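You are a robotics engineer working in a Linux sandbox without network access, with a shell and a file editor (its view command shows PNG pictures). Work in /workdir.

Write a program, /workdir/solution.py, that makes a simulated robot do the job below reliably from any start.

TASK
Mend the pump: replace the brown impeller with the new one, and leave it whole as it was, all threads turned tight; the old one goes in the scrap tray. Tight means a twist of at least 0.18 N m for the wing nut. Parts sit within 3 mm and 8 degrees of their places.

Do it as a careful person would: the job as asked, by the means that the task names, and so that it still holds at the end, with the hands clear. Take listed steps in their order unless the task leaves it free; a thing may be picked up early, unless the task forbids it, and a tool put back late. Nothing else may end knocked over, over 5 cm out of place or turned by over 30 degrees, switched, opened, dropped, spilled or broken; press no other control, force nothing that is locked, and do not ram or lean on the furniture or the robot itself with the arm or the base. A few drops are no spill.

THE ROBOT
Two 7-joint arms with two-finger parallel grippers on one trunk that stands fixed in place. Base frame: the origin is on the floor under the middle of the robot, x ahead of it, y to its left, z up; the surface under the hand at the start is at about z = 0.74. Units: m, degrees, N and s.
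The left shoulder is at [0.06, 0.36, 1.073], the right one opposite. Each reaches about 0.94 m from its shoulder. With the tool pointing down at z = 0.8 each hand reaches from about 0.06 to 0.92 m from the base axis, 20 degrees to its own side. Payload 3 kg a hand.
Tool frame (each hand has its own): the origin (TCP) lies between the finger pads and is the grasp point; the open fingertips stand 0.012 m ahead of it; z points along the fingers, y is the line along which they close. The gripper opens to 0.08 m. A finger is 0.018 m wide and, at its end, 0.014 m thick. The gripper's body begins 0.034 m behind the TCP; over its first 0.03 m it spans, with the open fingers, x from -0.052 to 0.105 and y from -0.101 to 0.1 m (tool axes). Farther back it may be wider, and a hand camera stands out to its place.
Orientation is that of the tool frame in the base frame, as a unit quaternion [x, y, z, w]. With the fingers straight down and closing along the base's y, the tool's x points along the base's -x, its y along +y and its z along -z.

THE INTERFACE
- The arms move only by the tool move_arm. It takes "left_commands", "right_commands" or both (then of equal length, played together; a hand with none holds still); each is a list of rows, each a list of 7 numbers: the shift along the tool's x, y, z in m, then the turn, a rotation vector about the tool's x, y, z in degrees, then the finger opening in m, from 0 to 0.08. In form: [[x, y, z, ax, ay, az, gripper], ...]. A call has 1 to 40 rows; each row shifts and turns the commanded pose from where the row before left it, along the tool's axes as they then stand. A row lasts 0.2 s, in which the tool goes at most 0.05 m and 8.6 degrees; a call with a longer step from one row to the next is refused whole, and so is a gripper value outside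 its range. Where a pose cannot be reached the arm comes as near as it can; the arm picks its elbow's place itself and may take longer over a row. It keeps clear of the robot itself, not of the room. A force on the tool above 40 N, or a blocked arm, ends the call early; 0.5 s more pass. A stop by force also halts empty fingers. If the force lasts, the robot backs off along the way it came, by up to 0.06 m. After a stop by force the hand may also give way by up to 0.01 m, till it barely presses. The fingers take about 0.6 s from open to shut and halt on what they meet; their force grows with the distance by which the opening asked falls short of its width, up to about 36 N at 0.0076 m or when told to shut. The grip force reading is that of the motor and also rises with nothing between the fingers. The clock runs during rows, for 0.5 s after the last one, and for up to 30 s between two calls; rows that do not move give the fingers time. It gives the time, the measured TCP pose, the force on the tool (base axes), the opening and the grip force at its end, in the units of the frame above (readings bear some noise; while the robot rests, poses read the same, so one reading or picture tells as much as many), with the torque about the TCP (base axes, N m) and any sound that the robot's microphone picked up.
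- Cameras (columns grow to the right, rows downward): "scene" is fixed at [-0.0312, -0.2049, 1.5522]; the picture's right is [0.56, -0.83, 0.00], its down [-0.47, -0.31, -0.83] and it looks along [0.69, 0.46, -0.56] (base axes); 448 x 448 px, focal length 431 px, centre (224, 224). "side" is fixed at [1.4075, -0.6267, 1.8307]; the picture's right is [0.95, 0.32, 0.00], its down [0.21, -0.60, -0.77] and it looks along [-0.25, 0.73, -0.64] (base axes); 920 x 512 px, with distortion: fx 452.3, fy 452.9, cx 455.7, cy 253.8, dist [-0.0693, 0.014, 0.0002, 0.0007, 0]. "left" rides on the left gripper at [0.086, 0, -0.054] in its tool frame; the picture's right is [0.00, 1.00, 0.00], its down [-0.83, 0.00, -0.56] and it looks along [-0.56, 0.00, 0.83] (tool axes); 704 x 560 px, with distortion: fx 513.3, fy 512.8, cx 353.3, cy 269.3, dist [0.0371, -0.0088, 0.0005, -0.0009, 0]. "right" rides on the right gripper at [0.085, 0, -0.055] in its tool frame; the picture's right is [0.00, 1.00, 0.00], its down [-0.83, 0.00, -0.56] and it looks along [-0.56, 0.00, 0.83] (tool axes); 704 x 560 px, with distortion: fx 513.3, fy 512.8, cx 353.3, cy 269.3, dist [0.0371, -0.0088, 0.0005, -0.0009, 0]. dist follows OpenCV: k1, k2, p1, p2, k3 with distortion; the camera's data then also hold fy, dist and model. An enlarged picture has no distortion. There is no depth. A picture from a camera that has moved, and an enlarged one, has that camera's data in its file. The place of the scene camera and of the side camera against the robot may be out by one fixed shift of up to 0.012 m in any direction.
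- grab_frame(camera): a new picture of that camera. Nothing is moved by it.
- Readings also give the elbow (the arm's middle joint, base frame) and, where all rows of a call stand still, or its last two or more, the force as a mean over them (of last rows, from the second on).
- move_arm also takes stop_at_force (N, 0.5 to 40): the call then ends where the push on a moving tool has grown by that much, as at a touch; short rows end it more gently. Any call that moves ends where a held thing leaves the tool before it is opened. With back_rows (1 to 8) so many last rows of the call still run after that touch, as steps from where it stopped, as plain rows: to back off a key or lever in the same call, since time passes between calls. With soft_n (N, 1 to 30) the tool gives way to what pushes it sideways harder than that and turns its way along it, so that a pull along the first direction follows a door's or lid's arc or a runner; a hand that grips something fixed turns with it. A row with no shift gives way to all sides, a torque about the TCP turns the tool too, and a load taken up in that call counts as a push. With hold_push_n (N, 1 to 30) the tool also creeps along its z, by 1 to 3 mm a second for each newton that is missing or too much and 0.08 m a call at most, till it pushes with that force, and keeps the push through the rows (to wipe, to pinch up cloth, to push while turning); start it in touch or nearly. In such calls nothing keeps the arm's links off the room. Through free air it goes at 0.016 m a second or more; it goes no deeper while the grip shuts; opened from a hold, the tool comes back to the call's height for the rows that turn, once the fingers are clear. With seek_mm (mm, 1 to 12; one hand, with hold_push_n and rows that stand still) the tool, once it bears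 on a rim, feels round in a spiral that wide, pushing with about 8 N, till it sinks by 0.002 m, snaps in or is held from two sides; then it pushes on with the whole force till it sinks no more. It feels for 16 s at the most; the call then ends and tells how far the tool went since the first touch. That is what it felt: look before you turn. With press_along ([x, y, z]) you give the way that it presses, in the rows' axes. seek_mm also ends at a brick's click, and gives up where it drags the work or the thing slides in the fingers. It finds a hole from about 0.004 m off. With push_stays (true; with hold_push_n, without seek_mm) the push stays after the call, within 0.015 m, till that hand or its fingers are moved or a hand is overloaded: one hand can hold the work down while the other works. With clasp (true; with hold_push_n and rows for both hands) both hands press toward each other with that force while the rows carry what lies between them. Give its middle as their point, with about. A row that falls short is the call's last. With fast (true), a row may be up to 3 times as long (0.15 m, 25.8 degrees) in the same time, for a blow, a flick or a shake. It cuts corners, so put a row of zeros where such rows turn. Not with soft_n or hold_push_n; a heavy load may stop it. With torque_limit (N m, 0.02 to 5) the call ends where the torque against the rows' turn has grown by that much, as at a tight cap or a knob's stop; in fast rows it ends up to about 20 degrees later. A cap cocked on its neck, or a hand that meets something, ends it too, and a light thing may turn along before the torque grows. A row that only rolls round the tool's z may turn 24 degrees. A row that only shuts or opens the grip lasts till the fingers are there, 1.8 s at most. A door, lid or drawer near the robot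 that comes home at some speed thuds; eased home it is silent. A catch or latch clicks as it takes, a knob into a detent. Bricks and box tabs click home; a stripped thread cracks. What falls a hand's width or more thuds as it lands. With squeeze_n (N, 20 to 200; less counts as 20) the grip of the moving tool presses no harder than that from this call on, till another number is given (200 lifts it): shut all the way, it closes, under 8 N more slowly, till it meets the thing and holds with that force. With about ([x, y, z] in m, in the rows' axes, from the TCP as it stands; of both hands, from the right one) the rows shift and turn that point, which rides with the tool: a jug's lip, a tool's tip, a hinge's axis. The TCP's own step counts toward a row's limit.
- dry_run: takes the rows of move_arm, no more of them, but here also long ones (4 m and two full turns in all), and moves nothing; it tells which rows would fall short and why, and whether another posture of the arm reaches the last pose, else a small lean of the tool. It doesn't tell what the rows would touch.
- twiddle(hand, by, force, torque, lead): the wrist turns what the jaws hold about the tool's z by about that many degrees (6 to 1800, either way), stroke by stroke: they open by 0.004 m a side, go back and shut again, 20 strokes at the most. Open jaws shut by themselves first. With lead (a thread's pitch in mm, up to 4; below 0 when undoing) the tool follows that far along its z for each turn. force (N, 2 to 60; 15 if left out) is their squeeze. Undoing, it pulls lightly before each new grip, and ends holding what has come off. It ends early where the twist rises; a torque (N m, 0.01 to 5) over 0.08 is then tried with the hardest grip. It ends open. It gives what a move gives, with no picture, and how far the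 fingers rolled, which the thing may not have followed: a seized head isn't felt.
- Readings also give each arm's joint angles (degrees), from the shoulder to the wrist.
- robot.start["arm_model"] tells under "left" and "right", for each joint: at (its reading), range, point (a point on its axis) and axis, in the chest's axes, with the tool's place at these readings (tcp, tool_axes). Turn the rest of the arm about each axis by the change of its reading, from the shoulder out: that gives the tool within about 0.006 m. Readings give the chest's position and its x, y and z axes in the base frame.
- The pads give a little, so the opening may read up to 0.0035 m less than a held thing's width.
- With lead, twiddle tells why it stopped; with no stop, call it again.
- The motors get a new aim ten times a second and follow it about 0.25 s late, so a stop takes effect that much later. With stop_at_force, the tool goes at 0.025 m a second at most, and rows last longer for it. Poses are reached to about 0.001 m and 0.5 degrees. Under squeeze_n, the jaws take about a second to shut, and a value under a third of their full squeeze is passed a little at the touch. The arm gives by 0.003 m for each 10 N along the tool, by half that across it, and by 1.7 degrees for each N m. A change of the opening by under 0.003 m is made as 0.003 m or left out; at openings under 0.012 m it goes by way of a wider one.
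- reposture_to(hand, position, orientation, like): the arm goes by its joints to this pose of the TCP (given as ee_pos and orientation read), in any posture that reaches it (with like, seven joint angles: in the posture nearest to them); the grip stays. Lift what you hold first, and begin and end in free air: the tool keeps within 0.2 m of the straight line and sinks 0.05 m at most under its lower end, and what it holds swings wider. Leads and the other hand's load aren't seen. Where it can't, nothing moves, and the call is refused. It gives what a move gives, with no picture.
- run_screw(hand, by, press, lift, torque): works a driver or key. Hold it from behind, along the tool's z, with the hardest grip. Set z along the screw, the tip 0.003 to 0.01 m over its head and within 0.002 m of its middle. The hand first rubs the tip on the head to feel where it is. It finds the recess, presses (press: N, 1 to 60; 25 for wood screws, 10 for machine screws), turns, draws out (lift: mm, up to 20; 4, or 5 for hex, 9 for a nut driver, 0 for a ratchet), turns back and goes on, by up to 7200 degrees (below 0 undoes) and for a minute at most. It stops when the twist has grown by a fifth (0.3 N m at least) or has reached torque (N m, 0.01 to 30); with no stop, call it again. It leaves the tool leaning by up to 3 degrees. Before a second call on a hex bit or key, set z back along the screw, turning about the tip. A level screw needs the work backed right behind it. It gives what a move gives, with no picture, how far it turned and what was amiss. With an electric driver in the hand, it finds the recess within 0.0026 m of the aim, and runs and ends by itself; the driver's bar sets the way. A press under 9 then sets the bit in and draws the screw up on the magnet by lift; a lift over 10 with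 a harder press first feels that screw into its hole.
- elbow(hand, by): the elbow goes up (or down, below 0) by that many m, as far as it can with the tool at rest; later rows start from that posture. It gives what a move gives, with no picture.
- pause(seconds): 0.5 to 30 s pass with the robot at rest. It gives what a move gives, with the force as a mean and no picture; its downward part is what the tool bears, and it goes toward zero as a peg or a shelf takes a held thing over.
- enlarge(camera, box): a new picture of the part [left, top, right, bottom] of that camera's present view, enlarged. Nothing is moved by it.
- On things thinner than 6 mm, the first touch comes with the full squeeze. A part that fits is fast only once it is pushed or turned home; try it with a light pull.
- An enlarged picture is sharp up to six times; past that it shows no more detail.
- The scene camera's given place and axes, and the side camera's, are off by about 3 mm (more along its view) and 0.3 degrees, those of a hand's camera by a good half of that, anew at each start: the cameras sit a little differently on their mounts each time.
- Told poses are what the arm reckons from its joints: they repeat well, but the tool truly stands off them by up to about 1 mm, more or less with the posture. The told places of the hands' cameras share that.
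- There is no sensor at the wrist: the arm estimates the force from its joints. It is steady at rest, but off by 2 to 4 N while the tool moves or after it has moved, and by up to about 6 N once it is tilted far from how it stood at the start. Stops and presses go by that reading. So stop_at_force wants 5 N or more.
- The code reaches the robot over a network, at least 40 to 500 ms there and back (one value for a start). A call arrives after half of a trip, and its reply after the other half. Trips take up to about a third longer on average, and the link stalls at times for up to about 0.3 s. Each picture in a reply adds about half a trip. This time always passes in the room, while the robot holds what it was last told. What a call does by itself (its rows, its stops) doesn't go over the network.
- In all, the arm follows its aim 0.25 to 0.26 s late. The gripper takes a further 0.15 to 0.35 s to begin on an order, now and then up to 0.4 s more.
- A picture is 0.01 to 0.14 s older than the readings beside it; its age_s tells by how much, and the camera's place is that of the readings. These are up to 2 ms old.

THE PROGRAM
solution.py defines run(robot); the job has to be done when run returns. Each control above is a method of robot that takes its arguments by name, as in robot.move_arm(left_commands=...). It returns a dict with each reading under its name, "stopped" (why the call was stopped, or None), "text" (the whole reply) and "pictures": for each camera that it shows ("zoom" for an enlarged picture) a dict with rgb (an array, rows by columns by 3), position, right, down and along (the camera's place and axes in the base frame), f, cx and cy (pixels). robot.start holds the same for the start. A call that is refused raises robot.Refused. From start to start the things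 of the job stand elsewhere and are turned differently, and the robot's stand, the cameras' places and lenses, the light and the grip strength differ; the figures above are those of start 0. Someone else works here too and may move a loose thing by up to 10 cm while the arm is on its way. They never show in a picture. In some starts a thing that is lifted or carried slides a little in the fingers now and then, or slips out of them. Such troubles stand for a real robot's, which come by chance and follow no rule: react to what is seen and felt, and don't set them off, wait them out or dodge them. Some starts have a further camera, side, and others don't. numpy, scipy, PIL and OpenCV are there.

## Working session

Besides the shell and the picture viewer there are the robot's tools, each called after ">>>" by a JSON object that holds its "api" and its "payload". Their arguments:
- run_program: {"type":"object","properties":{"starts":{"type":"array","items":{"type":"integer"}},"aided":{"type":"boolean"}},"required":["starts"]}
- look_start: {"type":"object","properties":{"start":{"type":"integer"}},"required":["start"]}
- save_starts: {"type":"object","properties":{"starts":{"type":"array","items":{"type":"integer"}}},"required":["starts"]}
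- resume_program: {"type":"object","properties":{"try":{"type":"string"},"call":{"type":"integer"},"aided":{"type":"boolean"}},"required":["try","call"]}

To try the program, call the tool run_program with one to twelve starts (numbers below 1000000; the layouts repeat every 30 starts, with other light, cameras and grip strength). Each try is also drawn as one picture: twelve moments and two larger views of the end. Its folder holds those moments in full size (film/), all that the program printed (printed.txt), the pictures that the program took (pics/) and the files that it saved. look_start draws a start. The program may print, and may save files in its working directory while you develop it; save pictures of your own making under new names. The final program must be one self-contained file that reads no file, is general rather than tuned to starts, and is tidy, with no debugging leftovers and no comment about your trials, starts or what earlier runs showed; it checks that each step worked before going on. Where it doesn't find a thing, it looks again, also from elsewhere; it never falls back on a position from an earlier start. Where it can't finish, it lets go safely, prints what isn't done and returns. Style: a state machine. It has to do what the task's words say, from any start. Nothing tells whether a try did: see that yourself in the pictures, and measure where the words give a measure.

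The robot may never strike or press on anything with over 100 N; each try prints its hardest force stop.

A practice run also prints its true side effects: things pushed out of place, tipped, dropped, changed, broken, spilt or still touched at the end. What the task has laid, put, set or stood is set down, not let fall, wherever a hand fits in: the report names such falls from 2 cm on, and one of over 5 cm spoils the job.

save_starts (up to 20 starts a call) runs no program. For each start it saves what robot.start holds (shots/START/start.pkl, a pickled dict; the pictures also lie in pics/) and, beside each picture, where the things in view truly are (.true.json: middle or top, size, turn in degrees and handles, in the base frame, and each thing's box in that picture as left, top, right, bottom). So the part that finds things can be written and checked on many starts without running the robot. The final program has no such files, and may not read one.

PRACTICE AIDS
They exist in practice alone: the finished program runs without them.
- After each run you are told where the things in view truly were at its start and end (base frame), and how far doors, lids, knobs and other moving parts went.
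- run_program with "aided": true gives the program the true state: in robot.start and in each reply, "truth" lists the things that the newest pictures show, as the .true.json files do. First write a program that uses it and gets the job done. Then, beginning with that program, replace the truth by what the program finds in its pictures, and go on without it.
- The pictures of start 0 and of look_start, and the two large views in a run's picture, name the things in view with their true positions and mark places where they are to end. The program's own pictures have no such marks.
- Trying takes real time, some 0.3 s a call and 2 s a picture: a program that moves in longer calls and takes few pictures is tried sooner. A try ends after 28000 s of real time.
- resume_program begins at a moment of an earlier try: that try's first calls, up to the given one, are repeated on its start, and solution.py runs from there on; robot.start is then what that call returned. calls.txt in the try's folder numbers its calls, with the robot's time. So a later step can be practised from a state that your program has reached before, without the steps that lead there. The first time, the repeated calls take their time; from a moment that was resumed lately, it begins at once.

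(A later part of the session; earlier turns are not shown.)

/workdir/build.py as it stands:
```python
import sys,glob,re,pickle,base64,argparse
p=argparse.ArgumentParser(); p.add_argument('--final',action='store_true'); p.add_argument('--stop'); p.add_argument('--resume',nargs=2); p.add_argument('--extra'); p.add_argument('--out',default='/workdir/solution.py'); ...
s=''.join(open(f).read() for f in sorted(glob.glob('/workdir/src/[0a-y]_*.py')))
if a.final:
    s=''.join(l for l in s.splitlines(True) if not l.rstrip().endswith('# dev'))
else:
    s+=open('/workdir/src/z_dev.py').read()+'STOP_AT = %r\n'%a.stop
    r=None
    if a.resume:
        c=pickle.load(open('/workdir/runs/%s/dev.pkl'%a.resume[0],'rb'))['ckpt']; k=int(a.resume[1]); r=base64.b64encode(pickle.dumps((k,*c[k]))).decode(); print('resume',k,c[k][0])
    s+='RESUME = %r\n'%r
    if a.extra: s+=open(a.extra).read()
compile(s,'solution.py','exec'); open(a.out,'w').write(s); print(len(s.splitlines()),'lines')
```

```bash
cd /workdir && cat src/f_see.py
```

```text
# ---------------------------------------------------------------- looking and handling

def is_sure(guess, score=0.6, overlap=0.4):
    return guess is not None and guess.score > score and guess.overlap > overlap and guess.support > 20


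def levelled(frame):
    """The pose without a lean that is too small to be real."""
    return upright(*frame[:3, 3], heading(frame)) if lean(frame) < 4 else frame


class Worker:
    """Finds, picks up and sets down the parts with either arm."""

    def __init__(self, robot):
        self.left, self.right = Arm(robot, 'left'), Arm(robot, 'right')
        self.arm = self.left
        self.bench = Bench()

    # -- getting about

    def other(self, arm):
        return self.right if arm is self.left else self.left

    def safe_height(self, arm):
        tops = [carry(frame, shape.points)[:, 2].max() for shape, frame, _ in self.bench.others(arm.load)]
        return max(tops, default=BOARD_Z + 0.12) + 0.02 + (arm.load.grip_height if arm.load else 0.012)

    def travel(self, arm, goal):
        self.park(self.other(arm))
        arm.travel(goal, self.safe_height(arm))

    def park(self, arm):
        place = upright(0.36, 1.3 * arm.shoulder[1], BOARD_Z + 0.33)
        if distance(place, arm.aim) > 0.02:
            arm.travel(place, BOARD_Z + 0.25)

    def look(self, arm):
        view = arm.look()
        if arm.load:
            arm.load.pose = view.hand @ arm.load.grip
        self.bench.survey(view)
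        return view

    def look_down_on(self, arm, point, height, yaw=0.0):
        """A picture with `point` in its middle, taken with the hand `height` above it."""
        back = max(0.0, (height + 0.055) * np.tan(np.radians(29)) - 0.085)
        self.travel(arm, arm.within_reach(upright(*point, yaw) @ pose((-back, 0, height))))
        return self.look(arm)

    # -- finding

    def spot(self, view, part):
        """Looks for a loose part anywhere in the picture."""
        bench = self.bench
        whole_pump = part is bench.motor and bench.housing.place == 'pump'
        shape = PUMP if whole_pump else part.shape
        seated = [p for p in bench.parts if p.place == 'pump'] if part is bench.motor else []
        others = bench.others(part, *seated)
        seeds = bench.seeds(view, part, shape, 4 if part.is_small else 2, others)
        if part.is_small:
            guess = locate(view, shape, part.colour, [part.turned(pose(seed), 15) for seed in seeds],
                           0.012, spread(10, 2, 1, 15), others)
            if not is_sure(guess, 0.8):
                groups = [[frame @ upright(0, 0, 0, yaw) for attitude in part.attitudes
                           for frame in [pose(seed) @ upright(0, 0, 0, way) @ attitude for way in range(0, 360, 30)]
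                           for yaw in part.spins] for seed in seeds]
                leaning = locate(view, shape, part.colour, groups, 0.012, spread(10, 6, 12, 15), others, 8)
                if leaning and (not guess or leaning.score > guess.score + 0.05):
                    guess = leaning
        else:
            guess = locate(view, shape, part.colour, [part.turned(pose(seed), 8) for seed in seeds],
                           0.05, spread(20, 2, 0.3, 10), others, 6)
        shown('spot ' + part.name, view, guess)  # dev
        return guess if is_sure(guess, 0.4 if part is bench.tray else 0.5, 0.35) else None

    def found(self, part, frame):
        if part is self.bench.motor:
            self.bench.put_motor(frame)
        else:
            part.pose = levelled(frame)
        part.place = 'bench'

    def search_views(self, near):
        """Pictures round the point `near` first, then all along the bench."""
        if near is not None:
            arm = self.arm if self.arm.spare_reach(pose(near)) > -0.05 else self.other(self.arm)
            for roll in (30, -60, 120, -140):
                yield self.look_down_on(arm, (*near[:2], BOARD_Z), 0.24, arm.middle_yaw(near) + roll)
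        for arm in (self.arm, self.other(self.arm)):
            side = np.sign(arm.shoulder[1])
            for x, y, height in ((0.42, 0.26, 0.43), (0.42, -0.02, 0.43), (0.6, 0.0, 0.3), (0.6, 0.22, 0.3),
                                 (0.6, 0.44, 0.3), (0.38, 0.36, 0.28), (0.38, 0.1, 0.28)):
                self.travel(arm, upright(x, side * y, BOARD_Z + height))
                yield self.look(arm)

    def search(self, part):
        near = None if part.pose is None else part.pose[:3, 3]
        part.place = 'lost'
        for view in self.search_views(near):
            guess = self.spot(view, part)
            if guess:
                return self.found(part, guess.pose)
        raise Trouble(f'the {part.name} is nowhere to be seen')

    def refit(self, views, part, sigma):
        """The part's pose adjusted to the pictures, if it still is about where it was."""
        others = self.bench.others(part)
        guess = Guess(part.shape, part.pose, sigma)
        fit([guess], views, (3, 2, 1, 0.6) if part.is_small else (5, 3, 2, 1), others)
        guess.overlap = overlap_of(views[-1], guess, part.colour, others)
        shown('refit ' + part.name, views[-1], guess)  # dev
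        return guess if is_sure(guess, 0.4 if part is self.bench.tray else 0.6, 0.3) else None

    def sight_pump(self, view):
        """Measures the pump anew. If it is gone from its place, finds it and gives up the step."""
        bench = self.bench
        closed = bench.housing.place == 'pump'
        others = bench.others(bench.motor, *[bench.housing, bench.old, bench.new] if closed else [])
        level = upright(*bench.motor.pose[:2, 3], BOARD_Z, heading(bench.motor.pose))
        whole = Guess(PUMP if closed else MOTOR, bench.motor.pose, spread(5, 1, 0.2, 4), level)
        fit([whole], [view], (4, 2, 1, 0.6), others)
        shown('pump', view, whole)  # dev
        if whole.score < 0.5 or whole.support < 60:
            guess = self.spot(view, bench.motor)
            if guess:
                self.found(bench.motor, guess.pose)
            else:
                self.search(bench.motor)
            raise Trouble('the pump was not where it had been')
        bench.put_motor(whole.pose)
        if closed:
            motor = Guess(MOTOR, whole.pose, spread(0.5, 0.05, 0.03, 0.5))
            housing = Guess(HOUSING, bench.seat(bench.housing), spread(0.5, 0.05, 0.03, 0.5))
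            fit([motor, housing], [view], (1, 0.6), others)
            bench.put_motor(motor.pose)
            bench.housing.pose = housing.pose

    def calibrate_camera(self, arm, part, shape):
        """Finds how the camera sits on its mount from pictures of one thing with the wrist rolled round."""
        x, y, top = *part.pose[:2, 3], carry(part.pose, shape.points)[:, 2].max()
        place = arm.within_reach(upright(x, y, max(top + 0.06, self.safe_height(arm))))
        views = []
        for roll in (135, 45, -45, -135):
            self.travel(arm, place @ upright(0, 0, 0, arm.middle_yaw(place[:3, 3]) + roll))
            views.append(self.look(arm))
        others = self.bench.others(part, *[p for p in self.bench.parts if p.place == 'pump' and p not in self.bench.nuts])
        guess = Guess(shape, part.pose, spread(10, 0.3 if lean(part.pose) < 4 else 4, 0.3 if lean(part.pose) < 4 else 8, 8),
                      pose((0, 0, BOARD_Z - part.pose[2, 3] if lean(part.pose) < 4 else 0)) @ levelled(part.pose))
        mount = Guess(None, arm.correction, spread(2.5, 2.5, 0.2, 0.2), np.eye(4))
        fit([guess], views, (10, 7, 5, 3, 2, 1, 0.7), others, mount)
        shown('calibrate', views[1], guess); note('mount', arm.side, where(mount.pose), np.degrees(gap(mount.pose, np.eye(4))[3:]).round(2))  # dev
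        if guess.score < 0.5:
            self.search(part)
            raise Trouble(f'the {part.name} could not be measured')
        arm.correction, arm.calibrated = mount.pose, True
        self.found(part, guess.pose)

    def sight_load(self, arm, view=None):
        """Measures how the part sits between the fingers."""
        part = arm.load
        if view is None:
            view = arm.look(carry(arm.pose @ part.grip, part.shape.middle), 1.3 * part.shape.radius) \
                if part.is_small else self.look(arm)
        seen = view.from_hand()
        sigma = np.r_[np.array([2, 0.6, 1.2]) * MM, np.radians([1.5, 5, 1.5 if part.shape is NUT else 5])]
        guess = Guess(part.shape, part.grip, sigma)
        fit([guess], [seen], (2, 1, 0.6, 0.4) if part.is_small else (4, 2, 1, 0.6))
        if guess.score < 0.7:
            for pitch in (-24, -12, 0, 12, 24):
                for slide in (-0.003, 0.003) if pitch == 0 else (0,):
                    other = Guess(part.shape, pose((0, 0, slide), turn('y', pitch)) @ part.grip, 2.5 * sigma)
                    fit([other], [seen], (6, 4, 2, 1, 0.6))
                    guess = other if other.score > guess.score + 0.04 else guess
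        shown('load ' + part.name, seen, guess); note('  grip moved', (gap(guess.pose, part.grip)[:3] * 1000).round(2), np.degrees(gap(guess.pose, part.grip)[3:]).round(1))  # dev
        if guess.score > 0.45:
            part.grip = guess.pose
        part.pose = view.hand @ part.grip
        return guess.score > 0.45

    # -- picking up

    def grasp_for(self, arm, part, frame=None, goals=()):
        """The best pose of the hand on the part; one that also serves at one of the `goals`. None if there is none."""
        frame = levelled(part.pose if frame is None else frame)
        obstacles = self.bench.obstacles(part, *[self.bench.motor] if part.place == 'pump' else [])
        best, best_merit = None, -np.inf
        for rank, yaw in enumerate(part.grip_yaws):
            grip = upright(0, 0, part.grip_height, yaw)
            hand = frame @ grip
            if arm.reaches(hand) and (not goals or any(arm.reaches(goal @ grip) for goal in goals)):
                room = 0.02 if part.place == 'pump' else clearance(hand, part.opening, obstacles)
                merit = min(room, 0.02) - 0.0004 * rank - 0.00002 * abs(arm.roll_of(hand) - 20 * np.sign(-arm.middle_roll))
                if room > 0.003 and merit > best_merit:
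                    best, best_merit = hand, merit
        return best

    def hover(self, arm, part, goals=()):
        """Brings the open hand over the part, wherever that now is. Returns the grasp."""
        for _ in range(6):
            grasp = self.grasp_for(arm, part, goals=goals)
            if grasp is None:
                raise Trouble(f'the {arm.side} hand cannot get at the {part.name}')
            arm.opening = part.opening
            self.travel(arm, grasp @ pose((0, 0, 0.07)))
            view = self.look(arm)
            before = part.pose
            if part.place == 'pump':
                self.sight_pump(view)
                return part.pose @ inverse(before) @ grasp
            level = lean(part.pose) < 4
            sigma = spread(5, 0.8, 0.7, 10) if level else spread(5, 4, 8, 10)
            guess = self.refit([view], part, sigma) or self.spot(view, part)
            if guess is None:
                self.search(part)
                continue
            self.found(part, guess.pose)
            if distance(part.pose, before) < 0.008 and np.linalg.norm(gap(part.pose, before)[3:]) < 0.2:
                grasp, before = part.pose @ inverse(before) @ grasp, part.pose
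                arm.go(grasp @ pose((0, 0, 0.028)))
                close = arm.look(part.middle, 1.4 * part.shape.radius) if part.is_small else self.look(arm)
                guess = self.refit([view, close], part, sigma)
                if guess and self.refit([close], part, sigma):
                    self.found(part, guess.pose)
                    return part.pose @ inverse(before) @ grasp
        raise Trouble(f'the {part.name} does not keep still')

    def grasp(self, arm, part, goals=()):
        """Shuts the fingers on the part where it is."""
        self.shut_on(arm, part, levelled(self.hover(arm, part, goals)))

    def shut_on(self, arm, part, grasp):
        above = grasp @ pose((0, 0, 0.016))
        arm.line(above, 0.02).rest(2).run()
        arm.settle(above)
        if arm.lower(0.016) > 0.003:
            raise Trouble(f'the fingers met something beside the {part.name}')
        arm.jaws(0).rest(2).run()
        note('grasp', part.name, arm.width, arm.force)  # dev
        if not part.fits_jaws(arm.width):
            raise Trouble(f'the fingers missed the {part.name}')
        part.grip = inverse(arm.pose) @ part.pose
        part.grip[1, 3] = 0

    def take(self, arm, part):
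        arm.load, part.place = part, 'hand'

    def pick(self, arm, part, goals=()):
        self.grasp(arm, part, goals)
        self.take(arm, part)
        arm.line(raised(arm.aim, 0.035), 0.012).rest(2).run()

    # -- setting down

    def places_for(self, part, wish):
        """Places on the bare board with room for the part, those with the least `wish(points)` first."""
        need = part.shape.radius + (0.018 if part.is_small else 0.008)
        room = self.bench.room(part)[::2, ::2]
        cells = GRID[::2, ::2][room >= need]
        cost = wish(cells) - 1.5 * np.minimum(room[room >= need] - need, 0.02)
        cost += 2 * np.maximum(np.linalg.norm(cells[:, :2] - self.arm.shoulder[:2], axis=1) - 0.7, 0)
        return cells[np.argsort(cost)]

    def aside(self, part):
        """A wish for places near the pump that leave room to work on it and on the other parts."""
        bench = self.bench

        def away(cells, other, enough):
            return np.maximum(enough - np.linalg.norm(cells[:, :2] - other[:2], axis=1), 0)

        def wish(cells):
            cost = 0.5 * np.linalg.norm(cells[:, :2] - bench.motor.pose[:2, 3], axis=1)
            cost += 3 * away(cells, bench.motor.pose[:, 3], 0.19)
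            if part is bench.housing:
                return cost + sum(away(cells, p.pose[:, 3], 0.17) for p in (bench.new, bench.tray) if p.place == 'bench')
            if bench.old.place == bench.housing.place == 'pump':
                for kept in self.places_for(bench.housing, self.aside(bench.housing))[:1]:
                    cost += 6 * away(cells, kept, 0.11)
            return cost
        return wish

    def drop_pose(self, arm, part, point, obstacles, enough=0.012):
        """The pose in which this arm can stand the part on `point`, or None."""
        best, best_merit = None, -np.inf
        for roll in range(-120, 121, 30):
            hand = upright(*point, arm.middle_yaw(point) + roll)
            frame = hand @ upright(0, 0, 0, heading(part.grip))
            hand = frame @ inverse(part.grip)
            if arm.reaches(hand, 0.015):
                room = clearance(hand, part.opening, obstacles)
                merit = min(room, 0.03) - 0.00005 * abs(wrap(heading(hand) - heading(arm.aim)))
                if room >= enough and merit > best_merit:
                    best, best_merit = frame, merit
        return best

    def put_aside(self, arm, taker=None):
        """Stands the part on the bare board, where `taker` too can pick it up."""
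        part = arm.load
        for _ in range(5):
            obstacles = self.bench.obstacles(part)
            for point in self.places_for(part, self.aside(part)):
                if arm.spare_reach(pose(point)) > 0.02 and (not taker or taker.spare_reach(pose(point)) > 0.025):
                    frame = self.drop_pose(arm, part, point, obstacles)
                    if frame is not None and (not taker or self.grasp_for(taker, part, frame) is not None):
                        break
            else:
                raise Trouble(f'there is no room for the {part.name}')
            self.travel(arm, raised(frame @ inverse(part.grip), 0.04))
            view = self.look(arm)
            cell = tuple(np.round((point[:2] - GRID[0, 0, :2]) / CELL).astype(int))
            if self.bench.room(part)[cell] > part.shape.radius:
                self.sight_load(arm, None if part.is_small else view)
                if self.set_down(arm, frame, 'bench'):
                    return
                self.bench.bare[np.linalg.norm(GRID - point, axis=-1) < part.shape.radius] = False
        raise Trouble(f'the {part.name} could not be set down')

    def set_down(self, arm, frame, place):
        """Lowers the part into `frame` and lets go, unless it meets something on the way."""
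        part = arm.load
        hand = frame @ inverse(part.grip)
        if lean(hand) > 4 and clearance(hand, part.opening, self.bench.obstacles(part)) < 0.006:
            hand = upright(*hand[:3, 3], heading(hand))
        arm.go(raised(hand, 0.03))
        arm.line(raised(hand, -0.8 * MM), 0.005).rest(2).run(stop_at_force=GUARD_FORCE)
        note('set down', part.name, 'short', round((arm.pose[2, 3] - hand[2, 3]) * 1000, 1), arm.force, where(frame))  # dev
        if arm.pose[2, 3] - hand[2, 3] > 0.005:
            arm.line(raised(arm.aim, 0.04)).rest(1).run()
            return False
        arm.load, part.place, part.pose = None, place, frame
        arm.jaws(part.opening).rest(1).line(raised(arm.aim, 0.045), 0.02).run()
        return True
```

```bash
cd /workdir && cat src/g_job.py
```

```text
# ---------------------------------------------------------------- the job

SLOT = 0.011           # an opening that drops over the nut's wings
SLOT_PLAY = 22         # degrees that the fingers turn before they take the wings along
SLOT_HEIGHT = 0.028    # the hand's height above the nut's foot for that
OVER_WINGS = 0.038     # the height at which the fingertips pass over the wings
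ASTRIDE_STUD = 0.014   # the opening of the hand that holds the motor down
HOLD_LEAN, PULL_LEAN = 40, 30
HOLD_FORCE = 26        # N
TIGHT = 0.18           # N m
PROBES = [(0, 0), (0, 0), (0.7, 0), (-0.7, 0), (0, 0.7), (0, -0.7), (1.4, 0), (-1.4, 0)]  # mm


class Repair(Worker):
    """The state machine: each state is a method that returns the name of the next one."""

    def __init__(self, robot):
        super().__init__(robot)
        self.home = None
        self.tight = set()

    def work(self, state='survey'):
        troubles = {}
        while state != 'done':
            entered(self, state)  # dev
            try:
                state = getattr(self, state)()
            except Trouble as trouble:
                print(f'{state}: {trouble}')
                troubles[state] = troubles.get(state, 0) + 1
                if troubles[state] > 5:
                    return self.give_up(state)
                try:
                    self.recover()
                except Trouble as trouble:
                    print(f'recovering: {trouble}')

    def give_up(self, state):
        print('Not done: from', state)

    def recover(self):
        """Empties and lifts the hands, and finds what was lost."""
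        for arm in (self.arm, self.other(self.arm)):
            arm.queue, arm.aim = [], arm.pose
            if arm.aim[2, 3] < self.safe_height(arm):
                if not arm.load:
                    arm.jaws(min(max(arm.opening, arm.width + 0.005), 0.08))
                arm.line(raised(arm.aim, self.safe_height(arm) - arm.aim[2, 3]), 0.015).run()
            if arm.load:
                self.put_aside(arm)
        for part in self.bench.parts:
            if part.place == 'lost' and part.pose is not None:
                self.search(part)

    # -- states

    def survey(self):
        bench = self.bench
        wanted = (bench.motor, bench.tray, bench.new)
        bench.motor.pose = np.eye(4)
        for part in (bench.housing, bench.old, *bench.nuts):
            part.place, part.pose = 'pump', pose((0, 0, -9))
        best = {}
        for count, view in enumerate(self.search_views(None)):
            for part in wanted:
                guess = self.spot(view, part)
                if guess and guess.support > best.get(part, 0):
                    best[part] = guess.support
                    self.found(part, guess.pose)
                    for seated in (bench.housing, bench.old, *bench.nuts) if part is bench.motor else ():
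                        seated.pose = bench.seat(seated)
            if count >= 1 and len(best) == len(wanted):
                self.arm = max((self.left, self.right), key=self.spare_at_studs)
                return 'calibrate'
        raise Trouble('not found: ' + ', '.join(part.name for part in wanted if part not in best))

    def calibrate(self):
        self.calibrate_camera(self.arm, self.bench.motor, PUMP)
        self.home = self.bench.motor.pose
        return 'draw_pump_near'

    def draw_pump_near(self):
        bench, arm = self.bench, self.arm
        if self.spare_at_studs(arm) < 0.02:
            inward = np.r_[unit(arm.shoulder[:2] - bench.motor.pose[:2, 3]), 0]
            self.carry_pump(bench.motor.pose[:3, 3] + inward * (0.028 - self.spare_at_studs(arm)))
            if self.spare_at_studs(arm) < 0.015:
                raise Trouble('the pump is still too far away')
        return 'take_off_nuts'

    def take_off_nuts(self):
        for nut in self.bench.nuts:
            if nut.place == 'pump':
                self.unscrew(nut)
                self.put_aside(self.arm)
                return 'take_off_nuts'
        return 'take_off_housing'

    def take_off_housing(self):
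        arm, housing = self.arm, self.bench.housing
        if housing.place == 'pump':
            self.grasp(arm, housing)
            start = arm.pose
            self.take(arm, housing)
            if not arm.rise(0.036, 0.004).rest(2).run(stop_at_force=GUARD_FORCE):
                arm.line(start, 0.004).run()
                arm.load, housing.place = None, 'pump'
                raise Trouble('the housing sticks')
            self.put_aside(arm)
        return 'pull_old_impeller'

    def pull_old_impeller(self):
        arm, helper, old = self.arm, self.other(self.arm), self.bench.old
        if old.place == 'pump':
            self.hover(arm, old)
            grasp, hold = self.two_handed_poses()
            arm.go(grasp @ pose((0, 0, 0.05)))
            self.shut_on(arm, old, grasp)
            helper.opening = ASTRIDE_STUD
            helper.travel(hold @ pose((0, 0, 0.09)), BOARD_Z + 0.15)
            helper.go(hold @ pose((0, 0, 0.02)))
            if helper.lower(0.017) > 0.003 or not helper.bear_down(HOLD_FORCE):
                raise Trouble('the second hand cannot hold the motor down')
            note('hold', helper.force, (gap(helper.pose, hold)[:3] * 1000).round(1), np.degrees(gap(helper.pose, hold)[3:]).round(1), arm.force); helper.look()  # dev
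            start = arm.pose
            for _ in range(7):  # dev
                arm.line(raised(arm.aim, 0.003)).rest(2).run(); note('pull', (gap(arm.pose, start)[:3] * 1000).round(1), arm.force, arm.width, arm.reading[helper.side + '_contact_force'], arm.reading[helper.side + '_ee_pos'])  # dev
            free = arm.line(raised(start, 0.026), 0.0015).rest(2).run()
            helper.look()  # dev
            if not free or not old.fits_jaws(arm.width):
                raise Trouble('the brown impeller did not come off')
            self.take(arm, old)
            helper.aim = helper.pose
            helper.line(raised(helper.aim, 0.01), 0.003).rise(0.08).run()
            arm.line(raised(arm.aim, 0.02)).run()
        return 'scrap_old_impeller'

    def scrap_old_impeller(self):
        bench = self.bench
        old, tray = bench.old, bench.tray
        for _ in range(8):
            arm = next((a for a in (self.left, self.right) if a.load is old), None)
            if old.place == 'tray':
                return 'fit_new_impeller'
            if arm is None:
                able = [a for a in (self.arm, self.other(self.arm)) if self.grasp_for(a, old) is not None]
                if not able:
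                    raise Trouble('neither hand can get at the brown impeller')
                self.fetch(next((a for a in able if self.tray_pose(a) is not None), able[0]), old)
            elif (frame := self.tray_pose(arm)) is None:
                self.put_aside(arm, self.other(arm))
            else:
                self.travel(arm, raised(frame @ inverse(old.grip), 0.1))
                view, before = self.look(arm), tray.pose
                guess = self.refit([view], tray, spread(8, 1, 0.5, 8)) or self.spot(view, tray)
                if guess is None:
                    self.search(tray)
                    continue
                self.found(tray, guess.pose)
                if distance(before, tray.pose) < 0.012:
                    self.set_down(arm, frame, 'tray')
        raise Trouble('the brown impeller is not in the tray')

    def fit_new_impeller(self):
        arm, bench = self.arm, self.bench
        new = bench.new
        if new.place != 'pump':
            seats = [bench.seat(new) @ upright(0, 0, 0, yaw) for yaw in (0, 90, 180, 270)]
            self.bring(new, seats)
            quarter = min(range(4), key=lambda k: abs(arm.roll_of(seats[k] @ inverse(new.grip)) + arm.middle_roll))
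            self.slip_over(new, lambda: bench.seat(new) @ upright(0, 0, SHAFT_TOP - IMPELLER_SEAT, 90 * quarter))
            hand = bench.seat(new) @ upright(0, 0, 0, 90 * quarter) @ inverse(new.grip)
            arm.load, new.place, new.pose = None, 'pump', hand @ new.grip
            self.push_home(hand)
            arm.jaws(new.opening).rest(1).line(raised(arm.aim, 0.07), 0.02).rest().run()
        view = self.look(arm)
        self.sight_pump(view)
        guess = self.refit([arm.look(new.middle, 0.04)], new, spread(0.2, 5, 0.5, 5))
        note('new seated', guess and where(inverse(bench.seat(new)) @ guess.pose))  # dev
        return 'fit_housing'

    def fit_housing(self):
        arm, bench = self.arm, self.bench
        housing = bench.housing
        if housing.place != 'pump':
            self.bring(housing, [bench.seat(housing)])
            self.slip_over(housing, lambda: raised(bench.seat(housing), STUD_TOP - HOUSING_SEAT))
            hand = bench.seat(housing) @ inverse(housing.grip)
            short = arm.lower(arm.pose[2, 3] - hand[2, 3] + 1 * MM, 0.003)
            note('housing short', short, arm.force)  # dev
            if short > 0.003:
                raise Trouble('the housing does not go down the studs')
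            arm.load, housing.place, housing.pose = None, 'pump', bench.seat(housing)
            arm.jaws(housing.opening).rest(1).line(raised(arm.aim, 0.06), 0.02).rest().run()
        self.sight_pump(self.look(arm))
        note('housing seated', where(inverse(bench.seat(housing)) @ housing.pose))  # dev
        return 'put_on_nuts'

    def put_on_nuts(self):
        for nut in self.bench.nuts:
            if nut not in self.tight:
                if nut.place != 'pump':
                    self.start_nut(nut)
                self.screw_down(nut)
                self.tighten(nut)
                self.tight.add(nut)
                return 'put_on_nuts'
        return 'put_pump_back'

    def put_pump_back(self):
        if distance(self.bench.motor.pose, self.home) > 0.01:
            self.carry_pump(self.home[:3, 3])
        return 'inspect'

    def inspect(self):
        self.park(self.left)
        self.park(self.right)
        return 'done'

    # -- steps

    def spare_at_studs(self, arm):
        return min(arm.spare_reach(raised(self.bench.seat(nut), nut.grip_height)) for nut in self.bench.nuts)

    def carry_pump(self, point):
        """Carries the closed pump by the housing's neck, just clear of the board."""
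        arm, bench = self.arm, self.bench
        self.grasp(arm, bench.housing)
        shift = np.r_[point[:2] - bench.motor.pose[:2, 3], 0]
        start = arm.pose[2, 3]  # dev
        arm.rise(0.010, 0.002).rest(2).run()
        note('pump lifted', round((arm.pose[2, 3] - start) * 1000, 1), arm.force, arm.width); self.look(arm)  # dev
        arm.line(pose(shift) @ arm.aim, 0.004).rest(2).run()
        note('pump carried', round((arm.pose[2, 3] - start) * 1000, 1), arm.force, arm.width); self.look(arm)  # dev
        arm.rise(-0.010, 0.002).rest(2).run()
        bench.put_motor(pose(shift) @ bench.motor.pose)
        arm.jaws(bench.housing.opening).rest(1).line(raised(arm.aim, 0.07), 0.02).rest().run()
        self.sight_pump(self.look(arm))

    def two_handed_poses(self):
        """Poses of the hands on the brown impeller and astride a stud, leaning away from each other."""
        arm, helper, bench = self.arm, self.other(self.arm), self.bench
        obstacles = bench.obstacles(bench.motor, bench.old)
        hub, apart = carry(bench.old.pose, (0, 0, 0.029)), bearing(helper.shoulder - arm.shoulder)
        options = []
        for stud in STUDS:
            foot = carry(bench.motor.pose, stud + (0, 0, HOUSING_SEAT + 0.015))
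            for veer in range(-45, 46, 15):
                outward = bearing(foot - hub) + veer
                hold = upright(*foot, outward + 180) @ pitched(-HOLD_LEAN)
                for skew in (0, -20, 20):
                    grasp = upright(*hub, outward + skew) @ pitched(-PULL_LEAN)
                    spare = min(arm.spare_reach(raised(grasp, 0.03)), helper.spare_reach(hold))
                    if spare > 0.012 and arm.reaches(grasp) and helper.reaches(hold):
                        room = min(clearance(hold, ASTRIDE_STUD, obstacles), clearance(grasp, 0.03, obstacles))
                        awkward = abs(wrap(outward - apart)) + 0.7 * abs(veer) + abs(skew)
                        if room > 0.005:
                            options.append((min(spare, 0.05) + min(room, 0.02) - 0.0004 * awkward, grasp, hold, veer, skew, outward, spare, room))
        if not options:
            raise Trouble('the hands cannot both get at the motor')
        note('two hands', np.round(max(options, key=lambda option: option[0])[3:], 3))  # dev
        return max(options, key=lambda option: option[0])[1:3]

    def tray_pose(self, arm):
        """Where this arm can stand the brown impeller in the tray, or None."""
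        old, tray = self.bench.old, self.bench.tray
        obstacles = self.bench.obstacles(old, tray)
        inward = np.r_[unit(arm.shoulder[:2] - tray.pose[:2, 3]), 0]
        for offset in (0, 0.01, 0.02):
            point = np.r_[tray.pose[:2, 3], BOARD_Z + TRAY_FLOOR] + offset * inward
            frame = self.drop_pose(arm, old, point, obstacles, 0.008)
            if frame is not None:
                return frame
        return None

    def fetch(self, arm, part, goals=()):
        if not arm.calibrated:
            self.calibrate_camera(arm, part, part.shape)
        self.pick(arm, part, goals)

    def bring(self, part, goals):
        """Gets the part into the working hand, straight and fit for one of the goals."""
        arm, helper = self.arm, self.other(self.arm)
        for _ in range(5):
            if self.grasp_for(arm, part, goals=goals) is not None:
                self.pick(arm, part, goals)
                if self.sight_load(arm) and lean(part.grip) < 3.5:
                    return
                self.put_aside(arm)
            else:
                mover = arm if self.grasp_for(arm, part) is not None else helper
                self.fetch(mover, part)
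                self.put_aside(mover, arm)
        raise Trouble(f'no good grip on the {part.name}')

    def slip_over(self, part, entry):
        """Brings the held part a little way onto its studs or shaft; `entry()` is its pose at their tips."""
        arm = self.arm
        for across, aside in PROBES:
            self.travel(arm, levelled(raised(entry() @ inverse(part.grip), 0.05)))
            self.sight_pump(self.look(arm))
            arm.go(raised(entry() @ inverse(part.grip), 0.012))
            if part.shape is NUT:
                view = arm.look(carry(entry(), (0, 0, 0.008)), 0.022)
                self.sight_stud(view, part)
                seen = self.sight_load(arm, view)
            else:
                view = self.look(arm)
                seen = self.sight_load(arm, None if part.is_small else view)
                self.sight_pump(view)
            if not seen or lean(part.grip) > 4:
                raise Trouble(f'the {part.name} has shifted in the fingers')
            above = raised(entry() @ inverse(part.grip), 1.5 * MM) @ pose((across * MM, aside * MM, 0))
            arm.line(above, 0.006).rest(2).run()
            arm.settle(above)
            short = arm.lower(5 * MM, 0.0015)
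            note('probe', part.name, across, aside, 'short', round(short * 1000, 1), arm.force, (gap(arm.pose, above)[:2] * 1000).round(1))  # dev
            if short < 1.5 * MM:
                return
        raise Trouble(f'the {part.name} does not find its place')

    def push_home(self, hand):
        """Presses the impeller down its shaft till it sinks no more."""
        arm = self.arm
        arm.rise(hand[2, 3] - arm.pose[2, 3], 0.002).rest(2).run()
        for _ in range(8):
            before = arm.pose[2, 3]
            arm.rise(-0.002).rest(2).run()
            note('push', round((arm.pose[2, 3] - hand[2, 3]) * 1000, 1), round((arm.pose[2, 3] - arm.aim[2, 3]) * 1000, 1), arm.force)  # dev
            pressed = arm.pose[2, 3] - arm.aim[2, 3]
            if pressed > 0.009 or (pressed > 0.006 and before - arm.pose[2, 3] < 0.5 * MM and arm.pose[2, 3] < hand[2, 3] + 1.2 * MM):
                break
        arm.rise(arm.pose[2, 3] - arm.aim[2, 3]).rest(1).run()

    # -- wing nuts

    def side_yaw(self, nut, roll=0):
        """A yaw of the hand over the nut's stud from which the camera sees the whole pump."""
        stud = self.bench.seat(nut)[:3, 3]
        outward = bearing(stud - self.bench.motor.pose[:3, 3])
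        middle = self.arm.middle_yaw(stud) + roll
        return middle + wrap(outward + 90 - middle, 180)

    def sight_stud(self, view, nut):
        """Corrects the pump's place by a close picture of one stud."""
        bench = self.bench
        foot = raised(bench.seat(nut), -NUT_SEAT)
        stud = Guess(STUD, foot, spread(0.3, 0.1, 0.02, 0.02))
        fit([stud], [view], (1, 0.6, 0.4), bench.others(bench.motor))
        shown('stud', view, stud); note('  stud moved', (gap(stud.pose, foot)[:3] * 1000).round(2))  # dev
        if stud.score > 0.5:
            bench.put_motor(pose(gap(stud.pose, foot)[:3]) @ bench.motor.pose)

    def sight_nut(self, nut):
        """Measures the nut on its stud. Returns how far it stands above its seat."""
        arm, bench = self.arm, self.bench
        arm.opening = SLOT
        self.travel(arm, upright(*bench.seat(nut)[:3, 3], self.side_yaw(nut)) @ pose((0, 0, nut.grip_height + 0.06)))
        self.sight_pump(self.look(arm))
        seat = bench.seat(nut)
        view = arm.look(carry(seat, (0, 0, 0.012)), 0.024)
        poses = [frame for lift in (0, 3, 6) for frame in nut.turned(raised(seat, lift * MM), 15)]
        guess = locate(view, NUT, 'brass', [poses], 0, spread(0.12, 4, 1.5, 15), bench.others(nut))
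        shown('nut', view, guess); note('  nut on stud', guess and where(inverse(seat) @ guess.pose))  # dev
        if not is_sure(guess, 0.7, 0.0):
            nut.place = 'lost'
            raise Trouble(f'{nut.name} is not on its stud')
        lift = guess.pose[2, 3] - seat[2, 3]
        nut.pose = upright(*seat[:2, 3], seat[2, 3] + lift, heading(guess.pose))
        return lift

    def in_line_with(self, nut, way):
        """The hand's pose on the wings that leaves most room for turning `way` (+1 undoes), and that room."""
        middle = self.arm.middle_yaw(nut.pose[:3, 3])
        roll = wrap(heading(nut.pose) - middle + 55 * way, 180) - 55 * way
        return upright(*nut.pose[:3, 3], middle + roll), 90 * way - roll

    def straddle(self, nut, way, height):
        """Drops the open fingers over the wings, `height` above the nut's foot. Returns the room for turning."""
        arm = self.arm
        for _ in range(4):
            hand, _ = self.in_line_with(nut, way)
            arm.line(raised(arm.aim, max(0.0, hand[2, 3] + OVER_WINGS - arm.aim[2, 3])))
            arm.roll(arm.roll_of(hand) - arm.roll_of(arm.aim)).line(raised(hand, OVER_WINGS))
            arm.arrive(arm.aim)
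            view = self.look(arm)
            self.sight_pump(view)
            guess = Guess(NUT, nut.pose, spread(0.15, 0.5, 0.5, 12))
            fit([guess], [view], (2.5, 1.5, 0.8), self.bench.others(nut))
            note('wings s%.2f n%d off' % (guess.score, guess.support), (gap(nut.pose, hand)[:2] * 1000).round(1), 'yaw %.1f dz %.2f lift %.1f' % (wrap(heading(guess.pose) - heading(nut.pose)), (guess.pose[2, 3] - nut.pose[2, 3]) * 1000, self.lift_of(nut) * 1000), 'err', (gap(arm.pose, arm.aim)[:3] * 1000).round(1))  # dev
            if guess.score < 0.65 and guess.support > 40 * guess.score:
                self.sight_nut(nut)
                continue
            if guess.support > 30:
                nut.pose = upright(*nut.pose[:2, 3], guess.pose[2, 3], heading(guess.pose))
            aimed, (hand, stroke) = hand, self.in_line_with(nut, way)
            if distance(hand, aimed) < 0.003 and abs(wrap(heading(hand) - heading(aimed))) < 20:
                if height < SLOT_HEIGHT:
                    arm.settle(raised(hand, OVER_WINGS))
                else:
                    arm.line(raised(hand, OVER_WINGS))
                if arm.lower(OVER_WINGS - height, 0.005) < 0.003:
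                    return stroke
                self.sight_nut(nut)
        raise Trouble(f'the fingers do not drop over the wings of {nut.name}')

    def lift_of(self, nut):
        return nut.pose[2, 3] - self.bench.seat(nut)[2, 3]

    def turned_by(self, nut, degrees):
        """Follows the nut along its thread."""
        lift = self.lift_of(nut)
        rise = np.clip(lift + THREAD_PITCH * degrees / 360, 0, THREAD_LENGTH) - lift
        nut.pose = nut.pose @ upright(0, 0, rise, degrees)

    def grip_wings(self, nut, way):
        """Shuts the fingers on the wings. Returns the degrees of the stroke that they can make."""
        arm = self.arm
        stroke = self.straddle(nut, way, nut.grip_height)
        arm.jaws(0).rest(1).run()
        if not nut.fits_jaws(arm.width):
            raise Trouble(f'the fingers missed the wings of {nut.name}')
        return stroke

    def spin(self, nut, way):
        """Gives the easy-running nut about half a turn, with the fingers a little open."""
        stroke = self.straddle(nut, way, SLOT_HEIGHT)
        self.turned_by(nut, stroke)
        return self.arm.roll(stroke + way * SLOT_PLAY).run(torque_limit=0.45)

    def unscrew(self, nut):
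        """Runs the nut off its thread and lifts it from the stud."""
        arm = self.arm
        if self.sight_nut(nut) < THREAD_PITCH / 2:
            self.grip_wings(nut, 1)
            self.turned_by(nut, 30)
            arm.swing(nut.pose[:3, 3], 30, pace=5).rest(1).run(); note('loosen', arm.torque, arm.force)  # dev
            arm.jaws(SLOT).rest(1).run()
        for _ in range(24):
            at_the_end = self.lift_of(nut) > THREAD_LENGTH - 0.35 * MM
            self.spin(nut, 1)
            if at_the_end:
                self.grip_wings(nut, 0)
                nut.grip = inverse(arm.pose) @ nut.pose
                if self.comes_off(nut):
                    return
                arm.jaws(SLOT).rest(1).run()
        raise Trouble(f'{nut.name} does not come off')

    def comes_off(self, nut):
        """Lifts the gripped nut from its stud if a light pull shows it free."""
        arm = self.arm
        start, rest = arm.aim, arm.pose
        for height in (0.003, 0.007):
            arm.line(raised(start, height), 0.002).rest(2).run()
            note('nut pull', round((arm.pose[2, 3] - rest[2, 3]) * 1000, 1), arm.force)  # dev
            if arm.pose[2, 3] - rest[2, 3] < height - 1.4 * MM:
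                arm.line(start, 0.002).rest(1).run()
                return False
        self.take(arm, nut)
        arm.rise(0.012, 0.004).run()
        return True

    def start_nut(self, nut):
        """Sets the nut on its stud and gives it its first turn."""
        arm, bench = self.arm, self.bench
        self.bring(nut, ())
        yaw = self.side_yaw(nut, 55) + heading(nut.grip)
        self.slip_over(nut, lambda: upright(*bench.seat(nut)[:2, 3], bench.motor.pose[2, 3] + STUD_TOP, yaw))
        seat = bench.seat(nut)
        nut.pose = upright(*seat[:2, 3], seat[2, 3] + THREAD_LENGTH, yaw)
        short = arm.lower((arm.pose @ nut.grip)[2, 3] - nut.pose[2, 3] + 1.2 * MM, 0.0015)
        note('nut down', round(short * 1000, 1), arm.force)  # dev
        arm.load, nut.place = None, 'pump'
        stroke = -140 - arm.roll_of(arm.aim)
        self.turned_by(nut, stroke)
        arm.swing(seat[:3, 3], stroke).rest(1).run(torque_limit=0.3)
        note('nut started', stroke, round(((arm.pose @ nut.grip)[2, 3] - seat[2, 3]) * 1000, 1), arm.force, arm.torque)  # dev
        arm.jaws(SLOT).rest(1).run()

    def screw_down(self, nut):
        """Runs the nut down to within a turn of its seat."""
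        arm = self.arm
        self.sight_nut(nut)
        for _ in range(24):
            if self.lift_of(nut) < 0.8 * THREAD_PITCH:
                return
            if self.lift_of(nut) < THREAD_LENGTH - 0.9 * MM:
                if not self.spin(nut, -1):
                    return
            else:
                stroke = self.grip_wings(nut, -1)
                self.turned_by(nut, stroke)
                arm.rise(-1.2 * MM).roll(stroke, 15).rest(1).run(torque_limit=0.3)
                arm.jaws(SLOT).rest(1).run()
        raise Trouble(f'{nut.name} does not run down its thread')

    def tighten(self, nut):
        """Turns the nut onto its seat and on, till the twist measures well over what counts as tight."""
        arm = self.arm
        for _ in range(6):
            stroke = self.grip_wings(nut, -1)
            before = arm.roll_of(arm.pose)
            free = arm.roll(stroke, pace=6).rest(1).run(torque_limit=0.2)
            self.turned_by(nut, arm.roll_of(arm.pose) - before)
            note('stroke', stroke, round(arm.roll_of(arm.pose) - before), arm.torque)  # dev
            if not free:
                arm.rest().run()
                note('twist rest', arm.torque, round(heading(arm.pose), 2), round(heading(arm.aim), 2))  # dev
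                slack = arm.torque
                for _ in range(8):
                    arm.roll(-1.2).rest().run()
                    note('twist', arm.torque, round(heading(arm.pose), 2), round(heading(arm.aim), 2))  # dev
                    if arm.torque - slack > 0.4:
                        break
                loaded = arm.torque
                arm.jaws(SLOT).rest().run()
                note('twist open', arm.torque, round(heading(arm.pose), 2), 'diff', round(loaded - arm.torque, 2))  # dev
                arm.rise(OVER_WINGS - nut.grip_height).run()
                return
            arm.jaws(SLOT).rest(1).run()
        raise Trouble(f'{nut.name} does not get tight')


def run(robot):
    Repair(robot).work()
```

```bash
cd /workdir && cat src/z_dev.py && cat show.py && ls runs | tail -30 && python3 build.py
```

```text
# ---- development only
import pickle, base64, sys, time, json
DEV = dict(robot=None, calls=0, n=0, log=None, time=0, truth=[])
def note(*a):
    line = '%5.0f #%d ' % (DEV['time'], DEV['calls']) + ' '.join(str(x) for x in a)
    if DEV['log']: DEV['log'].write(line + '\n'); DEV['log'].flush()
    else: print(line)
def where(f): return '(%.1f %.1f %.1f) y%.1f t%.1f' % (*(f[:3, 3] * 1000), heading(f), lean(f))
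def shown(tag, view, guess):
    note(tag, *(['none'] if guess is None else [where(guess.pose), 's%.2f o%.2f n%d' % (guess.score, guess.overlap, guess.support)]), 'v%d' % DEV['n'])
    if guess is not None and DEV['log']:
        p = view.edges_of(guess.shape, guess.pose)[0]
        DEV.setdefault('fits', []).append((DEV['n'], tag, view.project(carry(guess.pose, p)).astype(np.float32)))
class Proxy:
    def __init__(s, robot): s.__dict__['r'] = robot
    def __getattr__(s, k):
        v = getattr(s.r, k)
        if k in ('start', 'Refused') or not callable(v): return v
        def call(**kw):
            r = v(**kw); DEV['calls'] += 1; DEV['time'] = r.get('time', DEV['time'])
            if r.get('truth'): DEV['truth'] = r['truth']
            for l in r['text'].split('\n'):
                if any(w in l for w in ('sound', 'thud', 'click', 'crack', 'heard')): note('SOUND', l[:150])
            return r
        return call
_look = Arm.look
def look_dev(self, at=None, radius=0.0):
    v = _look(self, at, radius); DEV['n'] += 1
    if DEV['log']:
        DEV.setdefault('views', {})[DEV['n']] = dict(call=DEV['calls'], side=self.side, told=v.told, camera=v.camera, hand=v.hand, focal=v.focal, centre=v.centre, dist=v.dist, width=self.width, tint=v.tint, truth=DEV['truth'], zoom=at is not None)
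    return v
Arm.look = look_dev
SHAPES = dict(MOTOR=MOTOR, HOUSING=HOUSING, NUT=NUT, IMPELLER=IMPELLER, TRAY=TRAY)
def plain(job):
    P = job.bench.parts; ix = lambda p: None if p is None else P.index(p)
    return dict(parts=[(p.pose, p.place, p.grip) for p in P], bare=np.packbits(job.bench.bare), board=np.packbits(job.bench.board), main=job.arm.side, home=job.home, tight=[ix(p) for p in job.tight],
                arms={a.side: dict(reading={k: v for k, v in a.reading.items() if k not in ('pictures', 'truth', 'arm_model')}, mount=a.mount, correction=a.correction, calibrated=a.calibrated, tint=a.tint, aim=a.aim, opening=a.opening, load=ix(a.load), shoulder=a.shoulder, middle_roll=a.middle_roll, lens={**a.lens, 'rgb': None}) for a in (job.left, job.right)})
def restore(robot, d):
    job = Repair.__new__(Repair); job.bench = Bench(); P = job.bench.parts
    for p, v in zip(P, d['parts']): p.pose, p.place, p.grip = v
    for k in ('bare', 'board'): setattr(job.bench, k, np.unpackbits(d[k])[:job.bench.bare.size].reshape(job.bench.bare.shape) > 0)
    for side, v in d['arms'].items():
        a = Arm.__new__(Arm); a.__dict__.update(v, robot=robot, side=side, queue=[], load=None if v['load'] is None else P[v['load']]); a.lens['rgb'] = np.zeros((560, 704, 3), np.uint8); setattr(job, side, a)
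    job.arm = getattr(job, d['main']); job.home = d['home']; job.tight = {P[i] for i in d['tight']}
    return job
def dump():
    if DEV['log']: pickle.dump({k: DEV.get(k) for k in ('views', 'fits', 'ckpt')}, open('dev.pkl', 'wb'))
class Enough(BaseException): pass
def entered(job, state):
    note('=====', state)
    DEV.setdefault('ckpt', {})[DEV['calls']] = (state, plain(job)); dump()
    if state == STOP_AT: raise Enough()
def run(robot):
    DEV['log'] = open('log.txt', 'w'); px = Proxy(robot)
    import builtins
    globals()['print'] = lambda *a: (builtins.print(*a), note('PRINT', *a))
    try:
        if RESUME:
            DEV['calls'], state, d = pickle.loads(base64.b64decode(RESUME)); job = restore(px, d)
            EXTRA(job, state)
        else: EXTRA(Repair(px), 'survey')
    except Enough: pass
    finally: dump()
def EXTRA(job, state): job.work(state)
"""python3 show.py RUN COLS WIDTH v1 v2 ... : pictures of a run with the fits drawn in -> tmp/m.png (v may be 12:x0,y0,x1,y1)"""
import sys,glob,pickle,cv2,numpy as np,os
def load(run):
    d=pickle.load(open(f'/workdir/runs/{run}/dev.pkl','rb'))
    pics=[p for p in sorted(glob.glob(f'/workdir/runs/{run}/pics/*.png'),key=lambda p:int(os.path.basename(p).split('_')[0])) if not os.path.basename(p).startswith('000_')]
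    n=len(d['views']); d['files']=dict(zip(sorted(d['views']),pics[-n:]))
    return d
if __name__=='__main__':
    run,cols,W=sys.argv[1],int(sys.argv[2]),int(sys.argv[3]); d=load(run); ims=[]
    for a in sys.argv[4:]:
        if '/' in a: run,a=a.split('/'); d=load(run)
        raw=a.endswith('r'); a=a.rstrip('r')
        v,_,crop=a.partition(':'); v=int(v); im=cv2.imread(d['files'][v])
        x0,y0,x1,y1=map(int,crop.split(',')) if crop else (0,0,im.shape[1],im.shape[0])
        k=W/(x1-x0); im=cv2.resize(im[y0:y1,x0:x1],(W,int(round((y1-y0)*k))),interpolation=cv2.INTER_AREA if k<1 else cv2.INTER_CUBIC)
        for j,(n,tag,px) in enumerate([f for f in d['fits'] or [] if f[0]==v and not raw]):
            for p in (px+0.5-(x0,y0))*k-0.5: cv2.circle(im,(int(round(p[0])),int(round(p[1]))),0 if W<450 else 1,[(0,0,255),(255,0,255),(255,255,0),(255,0,0)][j%4],-1)
        cv2.putText(im,f'{run[-7:]} v{v}',(3,14),0,0.45,(0,255,255),1); ims.append(im)
    H=max(i.shape[0] for i in ims); ims=[np.pad(i,((0,H-i.shape[0]),(0,0),(0,0))) for i in ims]
    while len(ims)%cols: ims.append(ims[0]*0)
    cv2.imwrite('/workdir/tmp/m.png',np.vstack([np.hstack(ims[i:i+cols]) for i in range(0,len(ims),cols)]))
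010_start13
010_start15
010_start2
010_start3
010_start4
011_start0
011_start3
012_start4
013_start0
013_start13
013_start15
013_start2
013_start4
014_start0
014_start13
014_start15
014_start2
014_start4
014_start7
015_start4
015_start7
016_start0
016_start13
016_start4
016_start7
017_start0
018_start0
019_start15
019_start2
019_start4
1830 lines
```

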